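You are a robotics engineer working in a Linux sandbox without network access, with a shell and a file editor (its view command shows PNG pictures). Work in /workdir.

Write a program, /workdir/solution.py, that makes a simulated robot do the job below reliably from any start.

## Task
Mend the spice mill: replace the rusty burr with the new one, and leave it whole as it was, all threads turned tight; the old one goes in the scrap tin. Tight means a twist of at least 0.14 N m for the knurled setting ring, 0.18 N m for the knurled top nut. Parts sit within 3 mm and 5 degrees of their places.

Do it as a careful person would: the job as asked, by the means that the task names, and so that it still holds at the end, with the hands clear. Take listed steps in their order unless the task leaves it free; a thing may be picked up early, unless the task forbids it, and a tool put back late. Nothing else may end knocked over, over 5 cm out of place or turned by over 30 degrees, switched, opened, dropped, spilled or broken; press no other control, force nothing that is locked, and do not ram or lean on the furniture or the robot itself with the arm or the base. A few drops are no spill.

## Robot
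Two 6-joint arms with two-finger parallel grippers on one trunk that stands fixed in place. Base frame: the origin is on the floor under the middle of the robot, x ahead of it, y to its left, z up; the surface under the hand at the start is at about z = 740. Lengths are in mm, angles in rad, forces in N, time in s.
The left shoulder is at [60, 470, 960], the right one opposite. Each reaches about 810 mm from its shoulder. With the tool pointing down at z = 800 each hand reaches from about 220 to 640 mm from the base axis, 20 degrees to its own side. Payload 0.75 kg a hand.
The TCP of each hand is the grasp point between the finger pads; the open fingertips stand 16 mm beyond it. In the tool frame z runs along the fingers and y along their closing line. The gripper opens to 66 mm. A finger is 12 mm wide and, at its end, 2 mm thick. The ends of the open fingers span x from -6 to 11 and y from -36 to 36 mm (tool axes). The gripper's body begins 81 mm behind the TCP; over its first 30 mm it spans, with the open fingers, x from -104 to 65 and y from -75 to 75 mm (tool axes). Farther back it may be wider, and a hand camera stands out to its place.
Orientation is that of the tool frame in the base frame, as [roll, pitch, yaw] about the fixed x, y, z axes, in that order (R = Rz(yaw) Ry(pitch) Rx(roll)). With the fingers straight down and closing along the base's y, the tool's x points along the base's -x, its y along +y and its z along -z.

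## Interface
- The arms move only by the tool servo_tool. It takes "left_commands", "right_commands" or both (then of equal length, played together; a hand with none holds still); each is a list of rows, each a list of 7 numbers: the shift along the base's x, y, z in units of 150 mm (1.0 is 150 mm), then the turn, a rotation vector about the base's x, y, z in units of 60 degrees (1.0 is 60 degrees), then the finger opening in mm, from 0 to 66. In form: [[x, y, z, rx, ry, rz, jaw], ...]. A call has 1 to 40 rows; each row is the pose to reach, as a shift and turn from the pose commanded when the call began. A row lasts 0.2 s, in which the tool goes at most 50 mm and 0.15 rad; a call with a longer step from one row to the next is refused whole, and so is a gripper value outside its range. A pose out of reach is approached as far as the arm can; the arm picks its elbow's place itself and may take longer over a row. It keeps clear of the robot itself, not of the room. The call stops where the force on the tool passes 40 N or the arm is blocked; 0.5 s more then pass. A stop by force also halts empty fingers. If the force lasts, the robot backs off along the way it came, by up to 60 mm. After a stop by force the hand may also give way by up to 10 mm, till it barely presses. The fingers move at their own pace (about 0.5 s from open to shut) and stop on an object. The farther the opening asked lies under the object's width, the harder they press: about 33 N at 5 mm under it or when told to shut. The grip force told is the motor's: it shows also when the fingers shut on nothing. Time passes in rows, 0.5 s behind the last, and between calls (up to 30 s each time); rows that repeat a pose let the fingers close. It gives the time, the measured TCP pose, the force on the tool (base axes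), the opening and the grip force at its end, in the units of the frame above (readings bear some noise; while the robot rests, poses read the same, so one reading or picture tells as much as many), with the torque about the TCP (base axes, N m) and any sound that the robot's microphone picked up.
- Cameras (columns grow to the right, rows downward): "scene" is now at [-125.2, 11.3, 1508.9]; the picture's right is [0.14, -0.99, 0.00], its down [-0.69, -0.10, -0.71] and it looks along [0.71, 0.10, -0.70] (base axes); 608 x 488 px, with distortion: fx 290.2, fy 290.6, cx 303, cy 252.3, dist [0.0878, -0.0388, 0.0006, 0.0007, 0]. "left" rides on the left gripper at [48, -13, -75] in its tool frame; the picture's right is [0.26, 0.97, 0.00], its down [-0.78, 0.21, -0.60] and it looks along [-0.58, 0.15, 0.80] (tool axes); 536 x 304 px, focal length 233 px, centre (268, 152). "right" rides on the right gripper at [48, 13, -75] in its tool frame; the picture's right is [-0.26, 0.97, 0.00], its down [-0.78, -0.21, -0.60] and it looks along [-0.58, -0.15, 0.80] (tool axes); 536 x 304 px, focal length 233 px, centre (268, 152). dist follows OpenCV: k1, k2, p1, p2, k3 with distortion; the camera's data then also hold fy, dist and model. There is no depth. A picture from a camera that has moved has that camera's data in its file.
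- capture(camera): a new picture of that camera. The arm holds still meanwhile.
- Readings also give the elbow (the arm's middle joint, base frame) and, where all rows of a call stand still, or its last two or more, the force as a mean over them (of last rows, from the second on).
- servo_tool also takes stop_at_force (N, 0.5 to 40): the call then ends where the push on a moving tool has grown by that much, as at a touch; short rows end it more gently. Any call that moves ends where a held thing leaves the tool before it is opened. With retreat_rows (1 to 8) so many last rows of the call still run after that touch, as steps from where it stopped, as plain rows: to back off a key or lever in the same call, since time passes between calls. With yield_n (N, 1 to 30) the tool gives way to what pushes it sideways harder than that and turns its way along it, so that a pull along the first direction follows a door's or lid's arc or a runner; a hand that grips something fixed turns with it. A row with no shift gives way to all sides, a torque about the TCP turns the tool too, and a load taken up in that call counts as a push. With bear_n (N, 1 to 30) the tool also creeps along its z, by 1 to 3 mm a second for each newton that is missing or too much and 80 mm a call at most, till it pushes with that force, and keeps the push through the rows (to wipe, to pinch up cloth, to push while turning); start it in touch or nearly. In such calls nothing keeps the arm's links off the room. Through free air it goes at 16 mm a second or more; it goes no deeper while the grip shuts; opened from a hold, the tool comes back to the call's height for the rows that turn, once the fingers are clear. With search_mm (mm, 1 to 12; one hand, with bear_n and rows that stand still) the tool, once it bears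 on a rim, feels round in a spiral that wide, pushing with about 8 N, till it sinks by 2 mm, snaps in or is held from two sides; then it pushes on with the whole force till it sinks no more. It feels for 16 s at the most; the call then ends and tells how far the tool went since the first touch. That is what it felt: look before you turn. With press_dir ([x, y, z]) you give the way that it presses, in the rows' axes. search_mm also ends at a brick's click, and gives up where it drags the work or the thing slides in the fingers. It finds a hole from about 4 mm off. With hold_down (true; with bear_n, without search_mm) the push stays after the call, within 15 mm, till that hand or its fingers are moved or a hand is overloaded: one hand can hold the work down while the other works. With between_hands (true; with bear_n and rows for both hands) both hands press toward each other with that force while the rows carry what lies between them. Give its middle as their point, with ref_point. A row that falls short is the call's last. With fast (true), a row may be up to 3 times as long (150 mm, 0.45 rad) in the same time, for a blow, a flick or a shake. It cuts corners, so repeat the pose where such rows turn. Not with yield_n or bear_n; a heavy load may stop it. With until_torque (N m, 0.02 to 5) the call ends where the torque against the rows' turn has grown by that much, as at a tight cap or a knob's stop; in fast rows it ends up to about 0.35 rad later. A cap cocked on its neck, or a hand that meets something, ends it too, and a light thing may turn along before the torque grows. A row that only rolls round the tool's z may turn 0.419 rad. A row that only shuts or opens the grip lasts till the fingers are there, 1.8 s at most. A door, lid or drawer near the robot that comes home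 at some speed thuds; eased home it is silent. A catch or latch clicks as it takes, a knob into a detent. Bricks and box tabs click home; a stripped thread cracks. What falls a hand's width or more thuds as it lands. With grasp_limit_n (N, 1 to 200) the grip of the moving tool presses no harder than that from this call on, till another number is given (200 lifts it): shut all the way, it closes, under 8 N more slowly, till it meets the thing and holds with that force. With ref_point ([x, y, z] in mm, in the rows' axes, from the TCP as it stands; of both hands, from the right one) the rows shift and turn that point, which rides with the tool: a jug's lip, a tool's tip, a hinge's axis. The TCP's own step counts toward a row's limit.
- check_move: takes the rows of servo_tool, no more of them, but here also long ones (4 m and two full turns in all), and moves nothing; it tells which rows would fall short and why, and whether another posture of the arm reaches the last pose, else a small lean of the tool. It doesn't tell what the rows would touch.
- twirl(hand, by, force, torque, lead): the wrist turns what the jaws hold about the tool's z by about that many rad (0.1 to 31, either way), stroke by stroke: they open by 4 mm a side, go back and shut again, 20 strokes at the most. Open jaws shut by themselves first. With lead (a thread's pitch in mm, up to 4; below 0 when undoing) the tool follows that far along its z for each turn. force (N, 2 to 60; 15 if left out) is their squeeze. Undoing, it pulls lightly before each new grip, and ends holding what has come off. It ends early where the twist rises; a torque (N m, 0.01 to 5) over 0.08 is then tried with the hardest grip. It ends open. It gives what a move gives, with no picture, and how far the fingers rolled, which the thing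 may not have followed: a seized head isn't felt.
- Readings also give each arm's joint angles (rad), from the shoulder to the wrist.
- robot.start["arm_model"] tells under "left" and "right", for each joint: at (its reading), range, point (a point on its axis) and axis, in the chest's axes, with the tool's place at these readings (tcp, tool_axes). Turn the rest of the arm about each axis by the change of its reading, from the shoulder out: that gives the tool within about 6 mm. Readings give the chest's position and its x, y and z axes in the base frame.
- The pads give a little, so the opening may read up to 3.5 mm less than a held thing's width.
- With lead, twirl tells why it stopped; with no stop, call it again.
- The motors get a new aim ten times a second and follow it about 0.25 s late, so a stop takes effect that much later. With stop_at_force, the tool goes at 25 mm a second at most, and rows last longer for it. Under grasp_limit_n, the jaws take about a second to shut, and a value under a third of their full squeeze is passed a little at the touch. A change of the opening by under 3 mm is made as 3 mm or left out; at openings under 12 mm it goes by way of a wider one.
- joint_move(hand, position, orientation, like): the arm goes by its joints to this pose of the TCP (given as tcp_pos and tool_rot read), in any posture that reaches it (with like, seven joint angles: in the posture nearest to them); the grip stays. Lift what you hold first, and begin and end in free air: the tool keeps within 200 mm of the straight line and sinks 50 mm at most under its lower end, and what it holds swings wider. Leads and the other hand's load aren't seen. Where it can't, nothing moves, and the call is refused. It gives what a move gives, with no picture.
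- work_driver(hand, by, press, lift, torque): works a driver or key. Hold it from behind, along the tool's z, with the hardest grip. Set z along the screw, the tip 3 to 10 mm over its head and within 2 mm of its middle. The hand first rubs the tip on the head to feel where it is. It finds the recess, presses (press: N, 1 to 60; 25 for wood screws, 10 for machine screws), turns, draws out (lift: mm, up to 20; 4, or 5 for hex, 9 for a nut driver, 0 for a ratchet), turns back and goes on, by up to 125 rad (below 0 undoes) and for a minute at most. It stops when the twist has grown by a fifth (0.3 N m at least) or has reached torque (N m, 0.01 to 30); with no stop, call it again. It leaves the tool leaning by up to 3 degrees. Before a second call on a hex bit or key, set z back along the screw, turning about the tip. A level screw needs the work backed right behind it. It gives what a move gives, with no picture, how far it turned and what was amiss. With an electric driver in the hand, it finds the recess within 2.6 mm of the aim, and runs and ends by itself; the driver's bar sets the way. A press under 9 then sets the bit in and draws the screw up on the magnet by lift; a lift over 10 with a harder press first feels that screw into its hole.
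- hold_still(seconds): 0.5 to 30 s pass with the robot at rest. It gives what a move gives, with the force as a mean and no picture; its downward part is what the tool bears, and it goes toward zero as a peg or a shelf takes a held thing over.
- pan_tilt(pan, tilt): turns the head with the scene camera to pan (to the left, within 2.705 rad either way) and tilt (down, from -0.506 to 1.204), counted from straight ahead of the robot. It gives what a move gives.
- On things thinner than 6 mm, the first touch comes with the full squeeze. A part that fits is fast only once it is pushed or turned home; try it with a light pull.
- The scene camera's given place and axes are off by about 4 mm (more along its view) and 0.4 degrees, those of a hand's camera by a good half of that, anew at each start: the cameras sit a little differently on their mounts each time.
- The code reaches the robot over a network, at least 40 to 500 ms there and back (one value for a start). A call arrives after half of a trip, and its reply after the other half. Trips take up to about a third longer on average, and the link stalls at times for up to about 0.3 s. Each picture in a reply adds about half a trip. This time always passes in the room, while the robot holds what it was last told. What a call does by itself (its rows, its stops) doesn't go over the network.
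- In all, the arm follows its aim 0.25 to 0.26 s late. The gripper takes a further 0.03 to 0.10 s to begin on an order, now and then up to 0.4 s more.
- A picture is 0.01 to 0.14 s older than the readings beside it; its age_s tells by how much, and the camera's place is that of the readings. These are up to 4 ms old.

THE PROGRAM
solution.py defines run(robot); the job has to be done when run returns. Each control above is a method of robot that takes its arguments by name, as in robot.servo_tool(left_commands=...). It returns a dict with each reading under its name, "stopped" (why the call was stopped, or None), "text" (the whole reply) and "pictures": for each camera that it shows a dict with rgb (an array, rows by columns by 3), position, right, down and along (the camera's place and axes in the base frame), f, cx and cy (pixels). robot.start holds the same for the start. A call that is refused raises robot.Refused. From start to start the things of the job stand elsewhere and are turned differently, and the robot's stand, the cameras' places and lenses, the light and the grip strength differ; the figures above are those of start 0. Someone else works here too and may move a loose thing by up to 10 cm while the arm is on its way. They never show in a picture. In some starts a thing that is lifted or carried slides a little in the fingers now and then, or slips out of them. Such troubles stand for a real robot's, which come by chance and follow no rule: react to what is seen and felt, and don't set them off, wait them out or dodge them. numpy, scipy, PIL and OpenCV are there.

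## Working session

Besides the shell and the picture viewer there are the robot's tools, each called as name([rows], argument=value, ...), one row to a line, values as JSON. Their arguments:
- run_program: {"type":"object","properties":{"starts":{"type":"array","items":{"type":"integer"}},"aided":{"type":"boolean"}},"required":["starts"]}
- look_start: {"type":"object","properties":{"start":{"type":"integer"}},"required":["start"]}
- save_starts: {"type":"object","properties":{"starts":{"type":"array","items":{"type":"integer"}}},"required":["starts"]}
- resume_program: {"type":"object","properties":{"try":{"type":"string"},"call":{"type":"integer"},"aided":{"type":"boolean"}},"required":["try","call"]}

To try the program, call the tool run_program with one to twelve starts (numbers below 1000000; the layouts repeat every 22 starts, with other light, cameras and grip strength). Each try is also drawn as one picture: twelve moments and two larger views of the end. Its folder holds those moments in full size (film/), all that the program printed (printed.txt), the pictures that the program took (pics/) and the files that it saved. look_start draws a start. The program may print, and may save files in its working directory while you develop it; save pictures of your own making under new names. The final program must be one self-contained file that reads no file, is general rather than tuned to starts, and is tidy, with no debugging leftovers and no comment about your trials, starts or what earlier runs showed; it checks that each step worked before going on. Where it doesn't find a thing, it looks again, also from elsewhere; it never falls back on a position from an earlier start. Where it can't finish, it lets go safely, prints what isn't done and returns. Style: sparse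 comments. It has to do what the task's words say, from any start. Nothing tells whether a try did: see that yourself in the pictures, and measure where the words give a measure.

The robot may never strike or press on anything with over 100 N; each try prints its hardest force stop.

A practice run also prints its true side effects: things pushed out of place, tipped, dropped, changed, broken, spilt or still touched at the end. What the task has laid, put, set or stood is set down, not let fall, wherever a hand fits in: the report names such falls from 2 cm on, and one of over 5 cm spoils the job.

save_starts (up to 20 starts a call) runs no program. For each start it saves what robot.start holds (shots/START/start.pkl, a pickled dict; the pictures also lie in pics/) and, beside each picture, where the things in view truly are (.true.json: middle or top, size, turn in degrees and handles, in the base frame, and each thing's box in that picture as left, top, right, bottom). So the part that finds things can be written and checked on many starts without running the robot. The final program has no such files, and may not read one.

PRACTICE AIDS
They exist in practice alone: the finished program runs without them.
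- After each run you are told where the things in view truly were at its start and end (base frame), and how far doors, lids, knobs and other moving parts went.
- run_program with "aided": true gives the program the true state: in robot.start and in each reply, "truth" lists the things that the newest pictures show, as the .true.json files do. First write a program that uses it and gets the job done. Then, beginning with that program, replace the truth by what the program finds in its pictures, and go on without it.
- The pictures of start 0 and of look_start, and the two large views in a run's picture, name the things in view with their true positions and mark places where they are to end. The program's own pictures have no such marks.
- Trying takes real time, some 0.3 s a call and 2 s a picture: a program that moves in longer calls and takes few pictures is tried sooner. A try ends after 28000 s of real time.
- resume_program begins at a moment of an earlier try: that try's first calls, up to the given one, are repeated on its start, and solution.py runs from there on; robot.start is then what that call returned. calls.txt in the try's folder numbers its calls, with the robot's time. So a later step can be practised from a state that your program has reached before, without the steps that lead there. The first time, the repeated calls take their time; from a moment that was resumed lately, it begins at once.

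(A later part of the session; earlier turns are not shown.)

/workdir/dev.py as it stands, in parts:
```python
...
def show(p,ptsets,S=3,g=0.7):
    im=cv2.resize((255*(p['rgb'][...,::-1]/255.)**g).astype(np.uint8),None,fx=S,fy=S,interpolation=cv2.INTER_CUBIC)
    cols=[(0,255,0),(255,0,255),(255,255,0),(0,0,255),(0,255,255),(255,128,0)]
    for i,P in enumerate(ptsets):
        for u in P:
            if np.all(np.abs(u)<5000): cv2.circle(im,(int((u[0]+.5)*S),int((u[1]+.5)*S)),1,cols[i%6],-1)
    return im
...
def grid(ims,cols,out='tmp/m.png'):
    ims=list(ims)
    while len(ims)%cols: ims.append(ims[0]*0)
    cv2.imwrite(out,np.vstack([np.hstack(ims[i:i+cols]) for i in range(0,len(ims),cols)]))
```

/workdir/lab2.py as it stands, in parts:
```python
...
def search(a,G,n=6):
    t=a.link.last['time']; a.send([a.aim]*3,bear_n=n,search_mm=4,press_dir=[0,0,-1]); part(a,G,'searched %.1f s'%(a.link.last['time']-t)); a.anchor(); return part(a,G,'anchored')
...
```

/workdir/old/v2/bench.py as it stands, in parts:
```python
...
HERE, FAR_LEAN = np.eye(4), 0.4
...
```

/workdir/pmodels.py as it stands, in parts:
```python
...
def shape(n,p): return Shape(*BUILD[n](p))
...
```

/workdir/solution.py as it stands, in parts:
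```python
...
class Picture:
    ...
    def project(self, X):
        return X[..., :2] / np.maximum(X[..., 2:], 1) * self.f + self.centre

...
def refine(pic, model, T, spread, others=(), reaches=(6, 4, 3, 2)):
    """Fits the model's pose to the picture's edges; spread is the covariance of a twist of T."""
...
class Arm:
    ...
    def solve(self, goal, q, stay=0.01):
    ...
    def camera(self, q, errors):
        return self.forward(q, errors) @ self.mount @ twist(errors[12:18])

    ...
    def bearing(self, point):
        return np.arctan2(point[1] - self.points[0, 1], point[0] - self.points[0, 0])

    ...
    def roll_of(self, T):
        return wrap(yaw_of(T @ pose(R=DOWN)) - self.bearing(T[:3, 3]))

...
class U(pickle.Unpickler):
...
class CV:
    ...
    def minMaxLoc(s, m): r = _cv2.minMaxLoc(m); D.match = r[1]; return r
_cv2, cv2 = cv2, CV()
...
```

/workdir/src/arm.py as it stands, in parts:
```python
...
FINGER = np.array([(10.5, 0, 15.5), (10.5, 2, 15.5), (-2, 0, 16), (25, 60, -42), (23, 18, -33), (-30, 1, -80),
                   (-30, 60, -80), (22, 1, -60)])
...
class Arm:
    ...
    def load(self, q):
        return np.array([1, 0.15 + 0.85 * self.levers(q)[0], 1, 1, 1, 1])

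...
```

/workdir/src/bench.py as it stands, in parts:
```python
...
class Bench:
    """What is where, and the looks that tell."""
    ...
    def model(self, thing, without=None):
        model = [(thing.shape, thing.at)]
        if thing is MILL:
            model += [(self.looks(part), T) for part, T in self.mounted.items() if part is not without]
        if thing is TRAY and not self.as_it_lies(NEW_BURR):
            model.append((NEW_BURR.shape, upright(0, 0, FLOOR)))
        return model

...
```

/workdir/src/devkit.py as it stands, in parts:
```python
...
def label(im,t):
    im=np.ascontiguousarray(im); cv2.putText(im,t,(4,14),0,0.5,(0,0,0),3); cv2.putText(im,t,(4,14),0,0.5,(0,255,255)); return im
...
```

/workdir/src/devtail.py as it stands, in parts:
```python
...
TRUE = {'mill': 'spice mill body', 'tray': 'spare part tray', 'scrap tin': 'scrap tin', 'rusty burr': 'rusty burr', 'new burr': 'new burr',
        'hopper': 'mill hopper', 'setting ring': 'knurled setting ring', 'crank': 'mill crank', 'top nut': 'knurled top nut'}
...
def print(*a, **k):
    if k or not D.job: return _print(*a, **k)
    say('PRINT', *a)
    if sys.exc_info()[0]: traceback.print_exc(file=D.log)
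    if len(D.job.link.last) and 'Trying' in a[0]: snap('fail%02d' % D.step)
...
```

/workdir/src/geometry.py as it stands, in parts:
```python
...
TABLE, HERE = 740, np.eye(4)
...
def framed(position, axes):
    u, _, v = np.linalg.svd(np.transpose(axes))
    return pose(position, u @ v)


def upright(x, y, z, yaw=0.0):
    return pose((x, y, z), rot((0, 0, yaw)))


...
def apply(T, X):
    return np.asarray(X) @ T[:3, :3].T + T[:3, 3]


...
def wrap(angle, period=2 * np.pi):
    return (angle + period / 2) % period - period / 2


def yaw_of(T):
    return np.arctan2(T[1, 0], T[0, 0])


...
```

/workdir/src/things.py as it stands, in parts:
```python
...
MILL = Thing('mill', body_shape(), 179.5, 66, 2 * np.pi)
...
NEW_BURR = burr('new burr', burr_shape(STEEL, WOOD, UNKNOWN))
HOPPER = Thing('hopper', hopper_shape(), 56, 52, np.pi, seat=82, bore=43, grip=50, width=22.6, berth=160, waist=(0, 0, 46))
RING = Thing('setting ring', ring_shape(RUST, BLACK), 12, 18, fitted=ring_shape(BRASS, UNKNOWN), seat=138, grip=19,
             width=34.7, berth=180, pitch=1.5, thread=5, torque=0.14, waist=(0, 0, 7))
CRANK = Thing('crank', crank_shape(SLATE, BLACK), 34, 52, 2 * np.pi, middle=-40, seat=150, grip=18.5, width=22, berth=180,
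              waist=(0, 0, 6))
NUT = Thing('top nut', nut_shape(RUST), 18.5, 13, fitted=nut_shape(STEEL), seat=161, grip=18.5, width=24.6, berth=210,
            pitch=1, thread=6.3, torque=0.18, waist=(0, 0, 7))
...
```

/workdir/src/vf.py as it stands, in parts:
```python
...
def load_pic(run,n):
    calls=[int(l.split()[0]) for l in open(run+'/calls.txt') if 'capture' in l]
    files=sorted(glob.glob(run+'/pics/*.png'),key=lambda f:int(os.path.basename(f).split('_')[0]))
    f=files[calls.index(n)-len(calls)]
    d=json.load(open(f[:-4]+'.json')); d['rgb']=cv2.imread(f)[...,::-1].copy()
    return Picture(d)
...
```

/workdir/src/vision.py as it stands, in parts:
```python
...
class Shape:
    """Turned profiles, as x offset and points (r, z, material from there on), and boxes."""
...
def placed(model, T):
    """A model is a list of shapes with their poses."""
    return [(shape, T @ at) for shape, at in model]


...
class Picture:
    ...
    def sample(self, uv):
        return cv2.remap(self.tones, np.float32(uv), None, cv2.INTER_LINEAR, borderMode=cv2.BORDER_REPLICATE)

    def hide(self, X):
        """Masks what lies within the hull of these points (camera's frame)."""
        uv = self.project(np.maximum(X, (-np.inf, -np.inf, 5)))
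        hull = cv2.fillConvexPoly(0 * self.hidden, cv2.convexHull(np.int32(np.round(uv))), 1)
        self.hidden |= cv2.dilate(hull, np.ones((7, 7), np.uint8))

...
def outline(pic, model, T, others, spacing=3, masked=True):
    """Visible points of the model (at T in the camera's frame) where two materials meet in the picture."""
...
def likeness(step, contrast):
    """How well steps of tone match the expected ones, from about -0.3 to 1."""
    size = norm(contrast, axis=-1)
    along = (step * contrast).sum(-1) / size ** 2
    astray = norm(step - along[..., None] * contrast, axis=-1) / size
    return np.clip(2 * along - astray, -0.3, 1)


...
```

View /workdir/tmp/m.png

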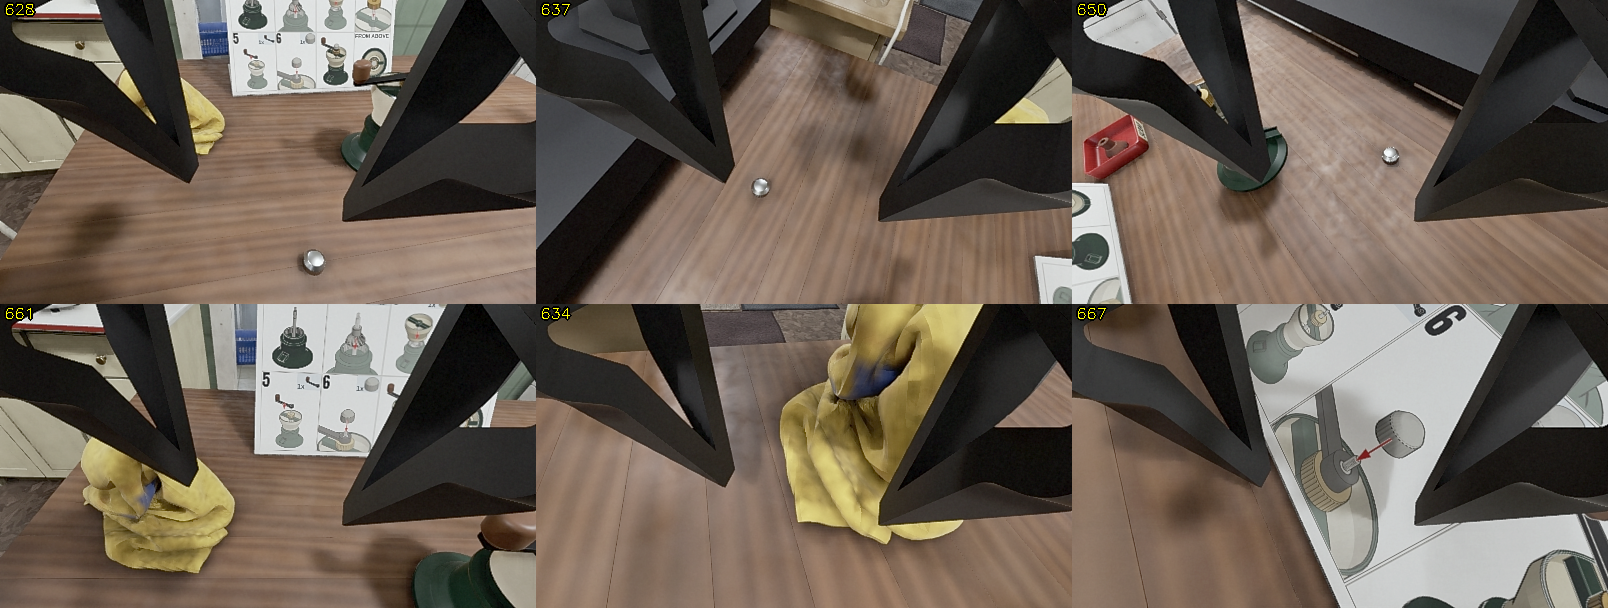

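```bash
cd /workdir/runs; grep -E "inspected|== step|PRINT" 038_start34/out.txt | sed -n '18,50p' | sed -E 's/ tilt 0(\.0)?//g; s/ 740.0//g' | cut -c1-190; for s in 33 34 37 39 40 41 43; do grep -E "inspected" 038_start$s/out.txt | tail -3| sed -E 's/ tilt 0(\.0)?//g; s/ 740.0//g' | cut -c1-190; echo; done
```

```text
#422 681s inspected [416.3 63.3] yaw -88.0  match 0.87 TRUE#422 [415.0, 60.0] foot yaw -89.0 rel 
#422 681s == step 11 fit the hopper wall 994
#454 738s inspected [415.4 62.7] yaw -87.5 hopper 4.7 match 0.85 TRUE#454 [415.0, 60.0] foot yaw -89.0 rel opper 2
#454 738s == step 12 set the hopper straight wall 1081
#464 753s inspected [415.3 62.6] yaw -86.6 hopper 0.2 match 0.80 TRUE#464 [415.0, 60.0] foot yaw -89.0 rel opper 2
#464 753s == step 13 fit the setting ring wall 1100
#530 862s inspected [415.2 62.6] yaw -87.9 hopper 5.1 match 0.87 TRUE#530 [414.0, 60.0] foot yaw -89.0 rel opper 2  ring 138
#530 862s PRINT Trying to fit the setting ring: the hopper seems to be turned.
#530 862s == step 12 set the hopper straight wall 1273
#542 879s inspected [415.0 62.4] yaw -87.2 hopper 2.1 match 0.84 TRUE#542 [414.0, 60.0] foot yaw -89.0 rel opper 2  ring 138
#600 975s inspected [414.8 62.8] yaw -87.4 hopper 4.7 match 0.90 TRUE#600 [414.0, 60.0] foot yaw -89.0 rel opper 2
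#617 1001s inspected [414.5 62.5] yaw -86.8 hopper -7.6 match 0.80 TRUE#617 [414.0, 60.0] foot yaw -89.0 rel opper -2
#636 1030s inspected [414.6 62.4] yaw -86.6 hopper 3.7 match 0.84 TRUE#636 [414.0, 60.0] foot yaw -89.0 rel opper 6
#654 1056s inspected [414.5 62.5] yaw -86.6 hopper 1.9 match 0.79 TRUE#654 [414.0, 60.0] foot yaw -89.0 rel opper 2
#654 1056s == step 13 fit the setting ring wall 1521
#721 1164s inspected [412.5 61.2] yaw -91.3 hopper 1.1 match 0.80 TRUE#721 [411.0, 58.0] foot yaw -93.0 rel opper 2  ring -83
#721 1164s == step 14 fit the crank wall 1686
#758 1221s inspected [412.8 61.1] yaw -91.1 hopper 0.0 crank -0.3 match 0.97 TRUE#758 [411.0, 58.0] foot yaw -93.0 rel opper 2  ring -83 crank 0
#758 1221s == step 15 fit the top nut wall 1774
#859 1399s inspected [413.1 60.6] yaw -90.9 hopper 1.5 crank -6.5 match 0.77 TRUE#859 [410.0, 58.0] foot yaw -94.0 rel opper 2  ring -83 crank -7 p nut -79
#859 1399s PRINT Trying to fit the top nut: the top nut does not seem to be seated.
#859 1399s == step 15 fit the top nut wall 2100
#871 1416s inspected [413.1 60.6] yaw -91.8 hopper 2.7 crank -6.0 match 0.83 TRUE#871 [410.0, 58.0] foot yaw -94.0 rel opper 2  ring -83 crank -7 p nut -79
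#1066 1762s inspected [413.4 61.3] yaw -91.8 hopper 1.9 crank -6.9 match 0.86 TRUE#1066 [410.0, 58.0] foot yaw -94.0 rel opper 2  ring -83 crank -7 p nut -173
#1066 1762s PRINT Trying to fit the top nut: the top nut does not seem to be seated.
#1066 1762s == step 15 fit the top nut wall 2704
#1078 1779s inspected [413.4 61.7] yaw -91.9 hopper 1.5 crank -6.7 match 0.95 TRUE#1078 [410.0, 58.0] foot yaw -94.0 rel opper 2  ring -83 crank -7 p nut -173
#1273 2118s inspected [413.5 62.2] yaw -91.9 hopper 2.3 crank -6.2 match 0.75 TRUE#1273 [410.0, 58.0] foot yaw -94.0 rel opper 3  ring -83 crank -7 p nut 87
#1273 2118s == step 16 set the crank straight wall 3281
#1283 2134s inspected [413.6 62.7] yaw -91.7 hopper 2.1 crank -6.4 match 0.78 TRUE#1283 [410.0, 58.0] foot yaw -94.0 rel opper 3  ring -83 crank -7 p nut 87
#1324 2194s inspected [413.6 62.1] yaw -93.6 hopper 2.7 crank 4.0 match 0.79 TRUE#1324 [410.0, 58.0] foot yaw -94.0 rel opper 2  ring -83 crank 3 p nut 92
#1367 2255s inspected [413.8 61.8] yaw -92.1 hopper 0.6 crank 0.4 match 0.80 TRUE#1367 [410.0, 58.0] foot yaw -94.0 rel opper 2  ring -83 crank -1 p nut 90
#1373 2264s PRINT The mill is mended.
#859 1609s inspected [450.4 121.7] yaw -142.6 hopper -0.1 crank -3.7 match 0.82 TRUE#859 [453.0, 124.0] foot yaw -142.0 rel opper 0  ring 111 crank -5 p nut 141
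#868 1628s inspected [450.3 121.7] yaw -142.7 hopper -3.5 crank -4.0 match 0.92 TRUE#868 [453.0, 124.0] foot yaw -142.0 rel opper 0  ring 111 crank -5 p nut 141
#904 1688s inspected [450.2 121.6] yaw -143.6 hopper 0.4 crank 1.7 match 0.86 TRUE#904 [453.0, 124.0] foot yaw -142.0 rel opper 0  ring 111 crank 1 p nut 145

#1283 2134s inspected [413.6 62.7] yaw -91.7 hopper 2.1 crank -6.4 match 0.78 TRUE#1283 [410.0, 58.0] foot yaw -94.0 rel opper 3  ring -83 crank -7 p nut 87
#1324 2194s inspected [413.6 62.1] yaw -93.6 hopper 2.7 crank 4.0 match 0.79 TRUE#1324 [410.0, 58.0] foot yaw -94.0 rel opper 2  ring -83 crank 3 p nut 92
#1367 2255s inspected [413.8 61.8] yaw -92.1 hopper 0.6 crank 0.4 match 0.80 TRUE#1367 [410.0, 58.0] foot yaw -94.0 rel opper 2  ring -83 crank -1 p nut 90

#809 1345s inspected [501.3 124.0] yaw -159.1 hopper -0.6 crank 3.7 match 0.86 TRUE#809 [493.0, 122.0] foot yaw -159.0 rel opper -1  ring 159 crank 3 p nut -59
#839 1388s inspected [500.9 123.8] yaw -158.1 hopper 1.6 crank 3.2 match 0.77 TRUE#839 [493.0, 121.0] foot yaw -159.0 rel opper 0  ring 160 crank 4 p nut -58
#881 1451s inspected [501.0 123.9] yaw -157.6 hopper -0.5 crank -0.5 match 0.82 TRUE#881 [493.0, 121.0] foot yaw -159.0 rel opper 0  ring 160 crank 0 p nut -71

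#1226 2221s inspected [471.6 192.2] yaw -26.2 hopper 1.5 crank -4.4 match 0.74 TRUE#1226 [478.0, 191.0] foot yaw -26.0 rel opper 2  ring 118 crank -4 p nut -24
#1236 2240s inspected [471.6 192.1] yaw -26.3 hopper 1.6 crank -4.3 match 0.79 TRUE#1236 [478.0, 191.0] foot yaw -26.0 rel opper 2  ring 118 crank -4 p nut -24
#1274 2300s inspected [471.8 192.2] yaw -27.5 hopper 2.6 crank 1.8 match 0.82 TRUE#1274 [478.0, 191.0] foot yaw -26.0 rel opper 2  ring 118 crank 1 p nut -28

#692 1282s inspected [520.0 248.7] yaw -54.1 hopper 1.1 crank -5.3 match 0.86 TRUE#692 [514.0, 238.0] foot yaw -56.0 rel opper 2  ring 147 crank -4 p nut -98
#702 1301s inspected [520.3 249.2] yaw -54.6 hopper 1.4 crank -4.6 match 0.89 TRUE#702 [514.0, 238.0] foot yaw -56.0 rel opper 2  ring 147 crank -4 p nut -98
#747 1372s inspected [520.1 249.6] yaw -54.6 hopper 4.3 crank 1.2 match 0.86 TRUE#747 [514.0, 238.0] foot yaw -56.0 rel opper 1  ring 147 crank 5 p nut -97

#848 1637s inspected [493.2 157.6] yaw -80.5 hopper -0.0 crank -4.4 match 0.73 TRUE#848 [483.0, 157.0] foot yaw -79.0 rel opper -3  ring 131 crank -7 p nut 148
#858 1656s inspected [493.2 157.7] yaw -81.0 hopper -3.2 crank -4.4 match 0.95 TRUE#858 [483.0, 157.0] foot yaw -79.0 rel opper -3  ring 131 crank -7 p nut 148
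#899 1724s inspected [492.5 156.8] yaw -83.3 hopper 2.7 crank 2.3 match 0.88 TRUE#899 [482.0, 156.0] foot yaw -81.0 rel opper -2  ring 132 crank 1 p nut 157

#768 1312s inspected [452.1 82.3] yaw -116.6 hopper -0.8 crank -7.1 match 0.85 TRUE#768 [457.0, 78.0] foot yaw -118.0 rel opper 0  ring 135 crank -7 p nut -86
#777 1330s inspected [452.1 82.4] yaw -117.5 hopper 0.0 crank -6.2 match 0.80 TRUE#777 [457.0, 78.0] foot yaw -118.0 rel opper 0  ring 135 crank -7 p nut -86
#817 1393s inspected [452.1 82.4] yaw -118.8 hopper 1.2 crank 2.9 match 0.83 TRUE#817 [457.0, 78.0] foot yaw -118.0 rel opper 0  ring 135 crank 2 p nut -75
```

```bash
cd /workdir/runs; python - <<'E'
import glob,re,collections
W=collections.defaultdict(list)
import pickle
for d in sorted(glob.glob('038_start*')+glob.glob('035_start*')):
    try: M=pickle.load(open(d+'/moves.pkl','rb'))
    except Exception: continue
    o={int(l.split()[0]):float(re.search(r' o ([\d.]+)',l).group(1)) for l in open(d+'/log.txt') if re.match(r'\d+ ',l)}
    per=collections.defaultdict(list)
    for a,b in zip(M,M[1:]):
        if a['jaw']==0 and b['held'] and not a['held']: per[b['held']].append(o[a['n']])
    print(d,' '.join('%s %.1f-%.1f'%(k[-5:],min(v),max(v)) for k,v in per.items()))
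E
```

```text
035_start30 
035_start31 
035_start32 
035_start33 
035_start34 
035_start35 
035_start36 
035_start37 
035_start39 
035_start40 
035_start41 
035_start42 
038_start30 p nut 24.3-25.0
038_start31 p nut 24.4-25.1 crank 22.1-22.1  ring 34.5-35.1 opper 23.1-23.2  burr 20.1-20.1  burr 19.9-19.9
038_start32 p nut 24.2-25.0 crank 22.0-22.0  ring 34.2-35.0 opper 22.0-22.0  burr 19.0-20.0  burr 19.0-20.2
038_start33 p nut 24.5-24.8 crank 22.0-22.0  ring 34.3-35.0 opper 22.4-23.4  burr 19.9-19.9  burr 18.9-20.3
038_start34 p nut 24.3-25.1 crank 22.0-22.0  ring 34.2-35.0 opper 21.7-23.2  burr 19.8-20.1  burr 19.0-19.0
038_start35 p nut 24.5-25.1 crank 22.0-22.0  ring 34.1-35.0 opper 23.2-23.2  burr 18.9-19.8  burr 18.9-20.1
038_start36 p nut 22.2-25.0
038_start37 p nut 24.5-24.8 crank 22.0-22.0  ring 34.2-35.3 opper 22.0-23.4  burr 19.4-19.8  burr 18.7-20.2
038_start39 p nut 24.2-25.0 crank 21.8-22.2  ring 34.3-35.1 opper 23.4-23.4  burr 20.3-20.3  burr 20.3-20.3
038_start40 p nut 24.1-25.2 crank 22.1-22.1  ring 34.3-35.0 opper 22.4-23.5  burr 19.0-20.1  burr 19.0-20.1
038_start41 p nut 24.1-24.8 crank 22.0-22.0  ring 34.3-35.0 opper 21.7-23.4  burr 18.9-20.3  burr 18.9-20.3
038_start43 p nut 24.1-25.2 crank 22.1-22.1  ring 34.3-35.4 opper 23.5-23.5  burr 19.0-20.4  burr 19.0-20.4
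```

```bash
cd /workdir/src; grep -E "^#74[0-9]" /workdir/runs/038_start40/out.txt | cut -c1-170; grep -E "^#(45|46|52|53)[0-9] .*measure" /workdir/runs/038_start34/out.txt | cut -c1-170; python - <<'E'
from vf import *
import re
ims=[]
for r,lo,hi in (('038_start40',738,747),('038_start34',446,464),('038_start41',850,858)):
  run='/workdir/runs/'+r
  for l in open(run+'/log.txt'):
    if 'captu' in l and lo<=int(l.split()[0])<=hi:
        n=int(l.split()[0]); p=load_pic(run,n)
        ims.append(label(np.ascontiguousarray(show(p.rgb,S=1)[::-1,::-1]),r[-2:]+' '+str(n)))
grid(ims,3)
E
```

```text
#744 1364s located mill [520.1 249.6 740.0] yaw -54.6 tilt 0.0 TRUE#744 [514.0, 238.0] foot 740.0 yaw -56.0 tilt 0 rel opper 1  ring 147 crank 5 p nut -97
#744 1364s measure hopper like 0.78 [-0.0 0.1 82.0] yaw 4.3 tilt 0.1 TRUE#744 [514.0, 238.0] foot 822.0 yaw -55.0 tilt 0
#744 1364s measure crank like 0.72 [-0.0 0.1 150.2] yaw 1.2 tilt 0.0 TRUE#744 [490.0, 270.0] foot 890.0 yaw -51.0 tilt 0
#747 1372s inspected [520.1 249.6 740.0] yaw -54.6 tilt 0.0 hopper 4.3 crank 1.2 match 0.86 TRUE#747 [514.0, 238.0] foot 740.0 yaw -56.0 tilt 0 rel opper 1  ring 147 cran
#451 732s measure hopper like 0.79 [0.0 0.1 81.9] yaw 4.1 tilt 0.0 TRUE#451 [415.0, 61.0] foot 822.0 yaw -87.0 tilt 0
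#454 738s measure hopper like 0.80 [0.1 0.2 81.9] yaw 1.0 tilt 0.2 TRUE#454 [415.0, 61.0] foot 822.0 yaw -87.0 tilt 0
#461 747s measure hopper like 0.81 [-0.1 0.1 82.2] yaw 3.9 tilt 0.0 TRUE#461 [415.0, 61.0] foot 822.0 yaw -87.0 tilt 0
#527 856s measure hopper like 0.81 [0.0 0.0 82.1] yaw 2.8 tilt 0.0 TRUE#527 [415.0, 60.0] foot 822.0 yaw -87.0 tilt 0
#530 862s measure setting ring like 0.57 [-0.1 -0.2 141.0] yaw -0.0 tilt 0.1 TRUE#530 [415.0, 60.0] foot 878.0 yaw 49.0 tilt 0
#539 873s measure hopper like 0.82 [-0.0 0.0 82.1] yaw 4.6 tilt 0.0 TRUE#539 [415.0, 60.0] foot 822.0 yaw -87.0 tilt 0
```

View /workdir/tmp/m.png

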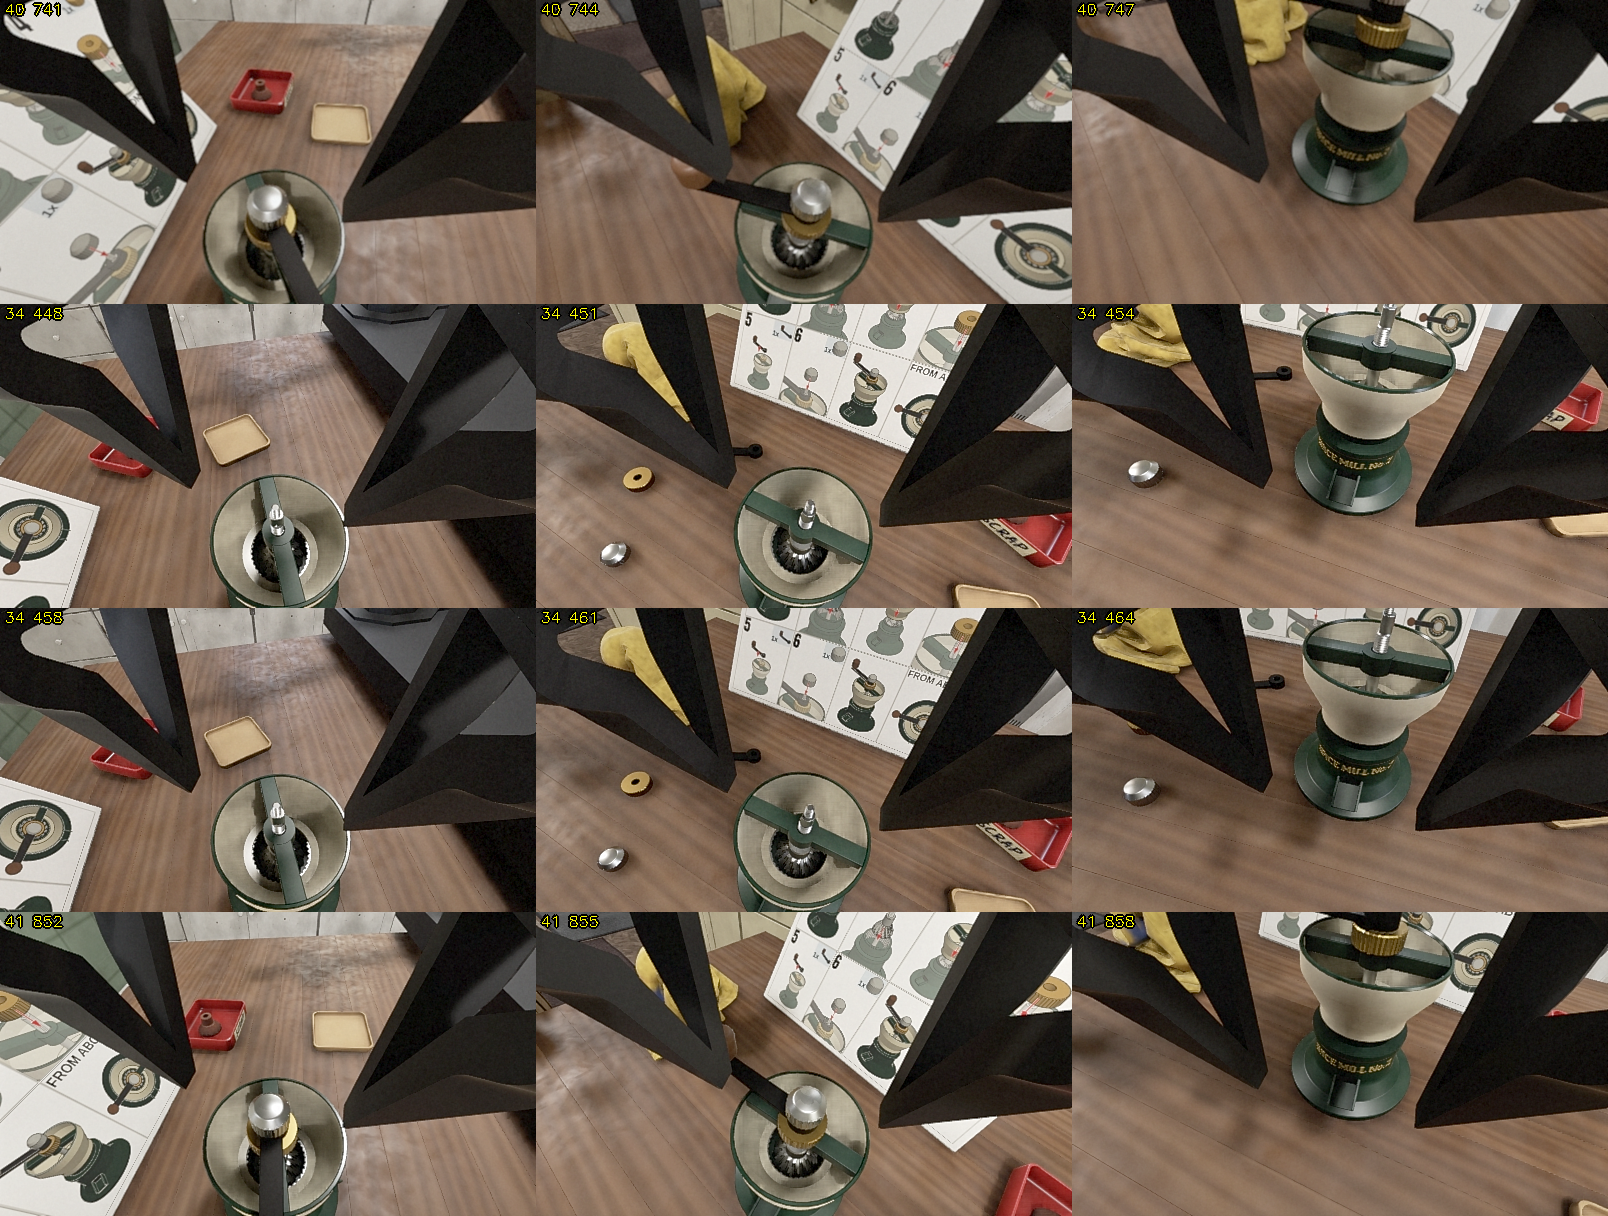

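```bash
cd /workdir/src; cat > _w1.py <<'E'
from vf import *
import re
data=[]
for run in sorted(glob.glob('/workdir/runs/038_start*')):
    F=pickle.load(open(run+'/fits.pkl','rb'))
    L=open(run+'/out.txt').read().split('\n')
    for i,l in enumerate(L):
        m=re.match(r'#(\d+) \S+ inspected \[([\d.-]+) ([\d.-]+) [\d.]+\] yaw ([\d.-]+).*TRUE#\d+ .* yaw ([\d.-]+) tilt 0 rel(.*)',l)
        if not m: continue
        n=int(m[1]); j=i
        while 'located mill' not in L[j]: j-=1
        k=re.match(r'#(\d+) \S+ located mill \[([\d.-]+) ([\d.-]+) [\d.]+\] yaw ([\d.-]+)',L[j])
        n1=int(k[1]); fs=[f for f in F if f[0]<=n1 and f[2]][-2:]
        pics=[]
        for f in fs:
            p=load_pic(run,f[0]); p.camera=f[1]; pics.append(p)
        front=load_pic(run,n)
        rel=dict(re.findall(r'(opper|ring|crank|nut) (-?\d+)',m[6]))
        old={q[1]:float(q[2]) for q in (re.search(r'measure (hopper|crank) .*?\] yaw ([\d.-]+)',x) for x in L[j:i]) if q}
        data.append(dict(run=run[-2:],n=n,mill=upright(float(k[2]),float(k[3]),TABLE,np.radians(float(k[4]))),body=float(m[4]),true=float(m[5]),rel={a:int(b) for a,b in rel.items()},old=old,
                         pics=[(p.rgb,p.camera,p.f,p.centre,f[2][0]) for p,f in zip(pics,fs)],front=(front.rgb,front.camera,front.f,front.centre)))
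pickle.dump(data,open('/workdir/tmp/insp.pkl','wb')); print(len(data))
E
python _w1.py
```

```text
162
```

```bash
cd /workdir/src; cat > _w2.py <<'E'
from devkit import *
from bench import *
LENS=framed([48,-13,-75],[[0.26,0.97,0],[-0.78,0.21,-0.6],[-0.58,0.15,0.8]])
def mk(rgb,cam,f,c,jaw=66):
    p=Picture(dict(rgb=rgb,f=f,cx=c[0],cy=c[1],position=cam[:3,3],right=cam[:3,0],down=cam[:3,1],along=cam[:3,2]))
    for s in (1,-1): p.hide(apply(inv(LENS),(FINGER+(0,jaw/2,0))*(1,s,1)))
    return p
def bench(d):
    b=Bench.__new__(Bench); b.places={MILL:d['mill']}
    b.mounted={NEW_BURR:upright(0,0,70)}
    y=np.radians(d['body'])-yaw_of(d['mill'])
    for k,p in (('opper',HOPPER),('ring',RING),('crank',CRANK),('nut',NUT)):
        if k in d['rel']: b.mounted[p]=upright(0,0,p.seat,y)
    return b
data=pickle.load(open('/workdir/tmp/insp.pkl','rb'))
def turn_scan(b,part,pics,yaws):
    bars=[(Shape(boxes=part.shape.boxes),HERE)]
    S=np.zeros((len(pics),len(yaws)))
    for i,pic in enumerate(pics):
        mill=inv(pic.camera)@b.places[MILL]
        others=placed(b.model(MILL,without=part),mill)
        round_=Shape(); round_.bands=part.shape.bands
        others=others+[(round_,mill@upright(0,0,part.seat))]*(part is HOPPER)
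        for j,y in enumerate(yaws):
            X,uv,normal,contrast=outline(pic,bars,mill@upright(0,0,part.seat,y),others)
            if len(X): S[i,j]=likeness(pic.sample(uv+1.2*normal)-pic.sample(uv-1.2*normal),contrast).sum()/(len(X)+10)
    return S
if __name__=='__main__':
  for d in data[int(sys.argv[1])::int(sys.argv[2])]:
    if 'opper' not in d['rel'] or not d['old']: continue
    b=bench(d); pics=[mk(*p[:4]) for p in d['pics']]
    out='%s %4d body %+.1f'%(d['run'],d['n'],d['body']-d['true'])
    for k,name,part in (('opper','hopper',HOPPER),('crank','crank',CRANK)):
        if name not in d['old']: continue
        true=wrap(np.radians(d['true']+d['rel'][k])-yaw_of(d['mill']),part.period)
        yaws=true+np.radians(np.arange(-8,8.1,1))
        S=turn_scan(b,part,pics,yaws)
        out+=' | %s old %+.1f '%(name,np.degrees(wrap(np.radians(d['old'][name])-true,part.period)))+' '.join('%+.0f(%.2f)'%(np.degrees(yaws[s.argmax()]-true),s.max()) for s in (*S,S.mean(0)))
    print(out)
E
python _w2.py 0 2
```

```text
Traceback (most recent call last):
  File "/workdir/src/_w2.py", line 37, in <module>
    S=turn_scan(b,part,pics,yaws)
  File "/workdir/src/_w2.py", line 26, in turn_scan
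    if len(X): S[i,j]=likeness(pic.sample(uv+1.2*normal)-pic.sample(uv-1.2*normal),contrast).sum()/(len(X)+10)
                               ~~~~~~~~~~^^^^^^^^^^^^^^^
  File "/workdir/src/vision.py", line 103, in sample
    return cv2.remap(self.tones, np.float32(uv), None, cv2.INTER_LINEAR, borderMode=cv2.BORDER_REPLICATE)
           ~~~~~~~~~^^^^^^^^^^^^^^^^^^^^^^^^^^^^^^^^^^^^^^^^^^^^^^^^^^^^^^^^^^^^^^^^^^^^^^^^^^^^^^^^^^^^^
cv2.error: OpenCV(4.12.0) /io/opencv/modules/imgproc/src/imgwarp.cpp:1821: error: (-215:Assertion failed) ((map1.type() == CV_32FC2 || map1.type() == CV_16SC2) && map2.empty()) || (map1.type() == CV_32FC1 && map2.type() == CV_32FC1) in function 'remap'
```

```bash
cd /workdir/src; sed -i 's/likeness(pic.sample(uv+1.2\*normal)-pic.sample(uv-1.2\*normal),contrast)/likeness(pic.sample((uv+1.2*normal)[None])-pic.sample((uv-1.2*normal)[None]),contrast)/' _w2.py; python _w2.py 0 2
```

```text
30   84 body +0.5 | hopper old +0.1 -2(0.09) +1(0.31) +0(0.17) | crank old +0.4 +0(0.69) +0(0.59) +0(0.64)
31   85 body +0.5 | hopper old -0.9 -4(0.10) +0(0.48) +1(0.20) | crank old -0.1 +0(0.45) +0(0.76) +0(0.60)
31  214 body +0.3 | hopper old -0.8 -1(0.15) +0(0.59) -1(0.35)
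31  478 body +0.5 | hopper old +6.8 +5(0.03) -1(0.66) -1(0.30)
31  511 body -1.3 | hopper old -1.4 -3(0.07) +0(0.64) +0(0.29)
31  616 body -0.6 | hopper old -2.0 +5(0.06) -1(0.45) +0(0.19)
32  180 body +2.7 | hopper old +1.9 +7(0.06) +2(0.43) +2(0.14)
32  265 body +1.4 | hopper old +1.1 -8(0.01) +2(0.59) +2(0.26)
33  183 body -1.6 | hopper old -0.6 -2(0.14) +0(0.23) +0(0.13)
33  272 body -1.7 | hopper old -0.1 +0(0.34) -1(0.31) -1(0.32)
33  466 body -1.5 | hopper old -0.7 -1(0.32) -1(0.42) -1(0.37)
33  538 body -1.1 | hopper old -0.8 -1(0.34) -1(0.37) -1(0.36)
33  674 body -0.2 | hopper old -0.7 -2(0.18) +0(0.30) -1(0.18) | crank old -0.0 +0(0.53) +0(0.54) +0(0.53)
33  859 body -0.6 | hopper old -0.7 -1(0.20) +0(0.36) +0(0.23) | crank old +0.7 +0(0.54) +0(0.51) +0(0.53)
33  904 body -1.6 | hopper old -1.1 -1(0.20) -1(0.29) -1(0.25) | crank old -0.8 +0(0.58) +0(0.56) +0(0.57)
34  177 body +2.0 | hopper old +2.7 +6(0.07) +1(0.45) +1(0.19)
34  266 body +1.1 | hopper old +2.4 +8(0.04) +1(0.63) +1(0.28)
34  454 body +1.5 | hopper old +4.1 +1(0.15) +1(0.65) +1(0.40)
34  530 body +1.1 | hopper old +4.2 +3(0.07) +1(0.55) +1(0.26)
34  600 body +1.6 | hopper old +4.3 +8(0.12) +1(0.63) +2(0.32)
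34  636 body +2.4 | hopper old +0.0 -2(0.05) +1(0.65) +2(0.30)
34  721 body +1.7 | hopper old +0.7 +4(0.17) +2(0.51) +3(0.23)
34  859 body +3.1 | hopper old +2.6 -8(0.13) +2(0.35) +4(0.13) | crank old +3.6 +3(0.55) +4(0.74) +4(0.65)
34 1066 body +2.2 | hopper old +2.1 -8(0.14) +2(0.37) +3(0.16) | crank old +2.3 +3(0.67) +3(0.76) +3(0.72)
34 1273 body +2.1 | hopper old +1.3 -8(0.18) +1(0.33) +2(0.19) | crank old +2.8 +4(0.59) +3(0.76) +4(0.66)
34 1324 body +0.4 | hopper old +1.1 +5(0.09) +2(0.36) +1(0.17) | crank old +1.4 -1(0.32) +2(0.77) +2(0.53)
35   88 body +0.5 | hopper old +0.4 +2(0.19) +0(0.64) +0(0.39) | crank old +0.0 +1(0.28) +0(0.57) +0(0.41)
35  215 body +0.1 | hopper old +0.4 +0(0.13) +1(0.64) +1(0.38)
36   84 body +0.8 | hopper old +0.8 +1(0.10) -6(0.11) -6(0.07) | crank old +0.2 +0(0.53) +1(0.52) +0(0.51)
36  268 body +0.7 | hopper old +1.1 +0(0.04) +1(0.25) +1(0.15)
36  338 body +1.0 | hopper old -17.9 +0(0.03) +0(0.19) +0(0.11)
36  410 body +0.7 | hopper old -15.4 +1(0.05) +1(0.24) +1(0.15)
37   85 body +0.9 | hopper old +1.3 +1(0.22) +2(0.10) +2(0.13) | crank old +0.5 +1(0.55) +0(0.63) +0(0.58)
37  218 body +0.8 | hopper old +0.8 +1(0.36) +1(0.27) +1(0.31)
37  501 body +0.3 | hopper old +0.5 +0(0.44) +1(0.45) +1(0.43)
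37  584 body +0.8 | hopper old +0.3 +0(0.39) +2(0.28) +1(0.32)
37  729 body +1.9 | hopper old +1.3 +1(0.27) -2(0.27) -1(0.21) | crank old +2.2 +1(0.51) +2(0.52) +2(0.51)
37  782 body -1.0 | hopper old +0.5 +1(0.27) +7(0.16) +2(0.17) | crank old +1.2 +1(0.54) +2(0.66) +2(0.59)
37  839 body +0.9 | hopper old +2.4 +0(0.25) -1(0.19) -1(0.21)
39   83 body -0.1 | hopper old -0.3 +0(0.36) +0(0.68) +0(0.52) | crank old -0.2 +0(0.29) -1(0.55) +0(0.38)
39  210 body -0.3 | hopper old -0.7 +3(0.08) +0(0.53) -1(0.29)
39  463 body -0.4 | hopper old -0.8 -1(0.28) -1(0.47) -1(0.38)
39  566 body -0.5 | hopper old -0.9 -1(0.38) -1(0.63) -1(0.50)
39  674 body +0.0 | hopper old -0.7 +0(0.40) +0(0.61) +0(0.51) | crank old -0.7 +0(0.42) -2(0.55) -1(0.34)
39  866 body -0.4 | hopper old -0.8 +0(0.41) -1(0.65) +0(0.53) | crank old +0.0 +1(0.35) +0(0.48) +0(0.38)
39 1060 body -0.5 | hopper old -0.9 +0(0.41) -1(0.64) -1(0.52) | crank old -0.6 +0(0.36) -1(0.48) +0(0.38)
39 1236 body -0.3 | hopper old -0.7 +0(0.40) -1(0.64) +0(0.52) | crank old -0.6 +0(0.38) -1(0.53) +0(0.39)
40   85 body +0.4 | hopper old +0.1 +1(0.23) +0(0.69) +0(0.45) | crank old +0.0 -1(0.35) +0(0.79) -1(0.57)
40  211 body +0.4 | hopper old +0.9 +2(0.11) +1(0.70) +1(0.39)
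40  486 body +1.6 | hopper old +0.6 +1(0.31) +0(0.72) +1(0.50)
40  582 body +1.4 | hopper old +0.6 +1(0.17) +0(0.68) +1(0.41)
40  702 body +1.4 | hopper old +0.9 -4(0.11) +1(0.69) +1(0.37) | crank old +0.8 +1(0.41) +0(0.78) +1(0.58)
41   85 body -2.1 | hopper old -2.0 +3(0.10) +0(0.59) +1(0.31) | crank old +0.3 +0(0.40) +0(0.68) +0(0.54)
41  208 body -2.6 | hopper old +0.2 -6(0.05) -1(0.68) -1(0.34)
41  464 body -2.9 | hopper old +0.8 +2(0.15) +0(0.74) +1(0.44)
41  565 body -2.1 | hopper old +2.8 +6(0.06) +1(0.60) +0(0.22)
41  675 body -1.5 | hopper old +0.7 -4(0.08) +0(0.55) +0(0.22) | crank old +0.3 +0(0.51) +0(0.75) +0(0.63)
41  858 body -2.0 | hopper old -2.1 -6(0.10) +1(0.53) +1(0.21) | crank old +0.6 +1(0.55) +1(0.80) +1(0.67)
43   87 body +0.9 | hopper old -1.3 +0(0.20) -3(0.19) -1(0.16) | crank old +0.5 +1(0.53) +0(0.63) +1(0.57)
43  213 body -0.1 | hopper old +0.2 -1(0.20) +1(0.24) +0(0.20)
43  567 body +0.5 | hopper old +0.7 +0(0.26) +2(0.28) +1(0.26)
43  669 body +0.4 | hopper old +0.6 +0(0.19) +0(0.22) +0(0.20)
43  777 body +0.5 | hopper old +0.6 +0(0.27) -2(0.26) -1(0.24) | crank old +1.4 +1(0.66) +1(0.64) +1(0.65)
```

```bash
cd /workdir/src; cat _t10.py | head -12; cat > _w3.py <<'E'
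import sys,glob,pickle,importlib.util,numpy as np
spec=importlib.util.spec_from_file_location('sol','/workdir/runs/038_start30/solution.py'); S=importlib.util.module_from_spec(spec); sys.modules['sol']=S; spec.loader.exec_module(S)
data=pickle.load(open('/workdir/tmp/insp.pkl','rb'))
for d in data:
    snaps=sorted(glob.glob('/workdir/runs/038_start%s/snap_*.pkl'%d['run']))
    f=min((s for s in snaps if int(s.split('snap_')[1][:4])>70),key=lambda s:abs(int(s.split('snap_')[1][:4])-d['n']))
    n,job=S.U(open(f,'rb')).load(); arm=job.left
    cam=d['front'][1]; T=cam@S.inv(arm.mount)
    q=arm.solve(T,np.array([arm.bearing(T[:3,3])*arm.axes[0,2],0.4,1.3,0,1.4,arm.roll_of(T)]))
    d['front_cal']=arm.camera(q,arm.errors); d['dn']=n-d['n']
    for i,p in enumerate(d['pics']): pass
pickle.dump(data,open('/workdir/tmp/insp.pkl','wb'))
E
python _w3.py; cat > _w4.py <<'E'
from _w2 import *
def strip_of(pic,T,z0=35,z1=58):
    turn,z=np.meshgrid(np.arange(-1.6,1.6,0.005),np.arange(z0,z1))
    s=pic.sample(pic.project(apply(T,np.dstack([37*np.sin(turn),-37*np.cos(turn),z]))))[...,0]
    return s-cv2.blur(s,(61,1))
def variants(b,pic):
    T=inv(pic.camera)@b.places[MILL]; full=b.model(MILL)
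    yield 'old',refine(pic,full,T,np.diag([3,3,2,.01,.01,1e-4])**2).pose
    yield 'none',T
    yield 'body',refine(pic,full[:1],T,np.diag([3,3,2,.01,.01,1e-4])**2,placed(full[1:],T)).pose
    yield 'body0',refine(pic,full[:1],T,np.diag([2,2,1,.002,.002,1e-4])**2,placed(full[1:],T)).pose
    yield 'full0',refine(pic,full,T,np.diag([2,2,1,.002,.002,1e-4])**2).pose
res={}
ref={}
for d in data:
    b=bench(d); pic=mk(d['front'][0],d['front_cal'],*d['front'][2:])
    for name,T in variants(b,pic):
        s=strip_of(pic,T)
        r=ref.setdefault((d['run'],name),s[3:-3,140:-140])
        _,m,_,(c,_)=cv2.minMaxLoc(cv2.matchTemplate(s,r,cv2.TM_CCOEFF_NORMED))
        res.setdefault(name,{}).setdefault(d['run'],[]).append(np.degrees(yaw_of(d['mill'])+(c-140)*.005)-d['true'])
for name,R in res.items():
    print(name,' '.join('%s:%.1f/%.1f'%(k,np.std(v),np.ptp(v)) for k,v in R.items()),'all %.2f'%np.std(np.concatenate([np.array(v)-np.mean(v) for v in R.values()])))
E
python _w4.py
```

```text
from vf import *
import vision, things
from bench import *
class R:
    class Refused(Exception): pass
    def pan_tilt(**k): return R.start
    def capture(**k): return R.start
def truth(s):
    T={}
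    for c in ['scene','left','right']:
        for th in json.load(open(f'/workdir/shots/{s}/pics/000_{c}.true.json'))['things']: T[th['name']]=th
    return T
old 30:0.5/1.0 31:0.7/2.5 32:0.6/2.2 33:0.7/1.9 34:0.6/2.4 35:0.2/0.5 36:0.3/0.9 37:0.7/3.1 39:0.4/1.7 40:0.5/1.7 41:0.6/2.0 43:0.5/2.2 all 0.57
none 30:0.5/1.0 31:1.3/3.8 32:2.1/6.2 33:0.9/2.8 34:0.9/3.2 35:0.4/1.3 36:0.4/0.9 37:0.8/2.6 39:0.7/3.1 40:1.2/4.1 41:1.3/3.7 43:0.8/3.6 all 1.05
body 30:0.5/1.0 31:0.7/2.5 32:0.4/1.7 33:0.6/1.9 34:0.6/2.2 35:0.1/0.2 36:0.3/0.9 37:0.5/2.3 39:0.4/2.0 40:0.4/1.7 41:0.6/2.3 43:0.4/1.7 all 0.51
body0 30:0.5/1.0 31:0.7/2.5 32:0.6/2.2 33:0.6/1.7 34:0.6/2.3 35:0.2/0.5 36:0.2/0.7 37:0.5/2.0 39:0.3/1.7 40:0.5/2.0 41:0.6/2.3 43:0.4/1.7 all 0.53
full0 30:0.5/1.0 31:0.7/2.3 32:0.6/2.2 33:0.6/1.9 34:0.6/2.4 35:0.2/0.8 36:0.2/0.8 37:0.7/3.1 39:0.5/1.7 40:0.4/1.3 41:0.5/2.0 43:0.5/1.9 all 0.55
```

```bash
cd /workdir/src; cat > _w5.py <<'E'
from _w2 import *
def evidence(pic, model, T, others):
    _, uv, normal, contrast = outline(pic, model, T, others)
    if not len(uv): return 0
    sides = pic.sample(uv[:, None] + np.array([[-1.2], [1.2]]) * normal[:, None])
    return likeness(sides[:, 1] - sides[:, 0], contrast).sum()
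from scipy.ndimage import gaussian_filter1d
R={}
t0=time.process_time();c=0
for d in data[::2]:
    if 'opper' not in d['rel'] or not d['old']: continue
    b=bench(d); pics=[mk(*p[:4]) for p in d['pics']]
    for k,name,part,swing in (('opper','hopper',HOPPER,1.56),('crank','crank',CRANK,0.48)):
        if name not in d['old']: continue
        true=wrap(np.radians(d['true']+d['rel'][k])-yaw_of(d['mill']),part.period)
        yaws=np.arange(-swing,swing,0.02)
        res={}
        for v,shape in (('full',part.shape),('bars',Shape(boxes=part.shape.boxes))):
            S=0
            for pic in pics:
                mill=inv(pic.camera)@b.places[MILL]; others=placed(b.model(MILL,without=part),mill)
                if v=='bars' and part is HOPPER:
                    r=Shape(); r.bands=part.shape.bands; others.append((r,mill@upright(0,0,part.seat)))
                S=S+np.array([evidence(pic,[(shape,HERE)],mill@upright(0,0,part.seat,y),others) for y in yaws]); c+=len(yaws)
            res[v]=yaws[S.argmax()]; res[v+'s']=yaws[gaussian_filter1d(S,1).argmax()]
        res['old']=np.radians(d['old'][name])
        for v,y in res.items(): R.setdefault((name,v),{}).setdefault(d['run'],[]).append(np.degrees(wrap(y-true,part.period)))
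for k,r in R.items():
    e=np.concatenate([np.array(v)-np.median(v) for v in r.values()])
    print(k,'std %.2f'%e.std(),np.sort(abs(e))[-5:],[round(np.median(v),1) for v in r.values()])
print((time.process_time()-t0)/c)
E
python _w5.py
```

```text
('hopper', 'full') std 0.77 [1.41 1.59 1.79 2.57 2.74] [np.float64(0.5), np.float64(-0.4), np.float64(1.7), np.float64(-0.7), np.float64(1.6), np.float64(0.7), np.float64(0.9), np.float64(-0.5), np.float64(-0.2), np.float64(0.0), np.float64(0.5), np.float64(0.4)]
('hopper', 'fulls') std 0.91 [1.29 1.45 1.6  1.79 5.93] [np.float64(-0.6), np.float64(-0.6), np.float64(1.7), np.float64(-0.7), np.float64(1.3), np.float64(0.2), np.float64(-0.1), np.float64(0.6), np.float64(-0.2), np.float64(0.5), np.float64(0.2), np.float64(0.4)]
('hopper', 'bars') std 7.59 [ 1.59  1.79  1.8   2.57 60.5 ] [np.float64(0.5), np.float64(-0.4), np.float64(1.7), np.float64(-0.7), np.float64(1.6), np.float64(0.2), np.float64(1.2), np.float64(-0.5), np.float64(-1.0), np.float64(0.5), np.float64(0.8), np.float64(0.4)]
('hopper', 'barss') std 7.50 [ 1.42  1.45  1.55  1.6  59.78] [np.float64(-0.6), np.float64(-1.0), np.float64(2.3), np.float64(-0.7), np.float64(1.6), np.float64(0.2), np.float64(60.6), np.float64(-0.3), np.float64(-0.2), np.float64(0.5), np.float64(0.2), np.float64(0.4)]
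('hopper', 'old') std 2.59 [ 7.7  8.1  8.1  8.4 10.6] [np.float64(0.1), np.float64(-0.9), np.float64(1.5), np.float64(-0.7), np.float64(2.4), np.float64(0.4), np.float64(-7.3), np.float64(0.8), np.float64(-0.7), np.float64(0.6), np.float64(0.4), np.float64(0.6)]
('crank', 'full') std 0.43 [0.64 0.71 0.8  0.81 0.86] [np.float64(0.5), np.float64(-0.6), np.float64(-0.3), np.float64(3.2), np.float64(0.2), np.float64(-0.3), np.float64(1.5), np.float64(-0.5), np.float64(0.2), np.float64(0.2), np.float64(1.2)]
('crank', 'fulls') std 0.55 [0.71 0.8  0.81 0.86 1.75] [np.float64(0.5), np.float64(-0.6), np.float64(0.1), np.float64(3.2), np.float64(0.2), np.float64(0.8), np.float64(1.5), np.float64(-0.5), np.float64(0.2), np.float64(0.2), np.float64(1.2)]
('crank', 'bars') std 0.43 [0.64 0.71 0.8  0.81 0.86] [np.float64(0.5), np.float64(-0.6), np.float64(-0.3), np.float64(3.2), np.float64(0.2), np.float64(0.8), np.float64(1.5), np.float64(-0.5), np.float64(0.2), np.float64(0.2), np.float64(1.2)]
('crank', 'barss') std 0.55 [0.71 0.8  0.81 0.86 1.75] [np.float64(0.5), np.float64(0.5), np.float64(0.1), np.float64(3.2), np.float64(0.2), np.float64(0.8), np.float64(1.5), np.float64(-0.5), np.float64(0.2), np.float64(0.2), np.float64(1.2)]
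('crank', 'old') std 0.50 [0.7  0.8  1.   1.05 1.15] [np.float64(0.4), np.float64(-0.1), np.float64(-0.0), np.float64(2.5), np.float64(0.0), np.float64(0.2), np.float64(1.2), np.float64(-0.6), np.float64(0.4), np.float64(0.3), np.float64(1.0)]
0.008980014704970205
```

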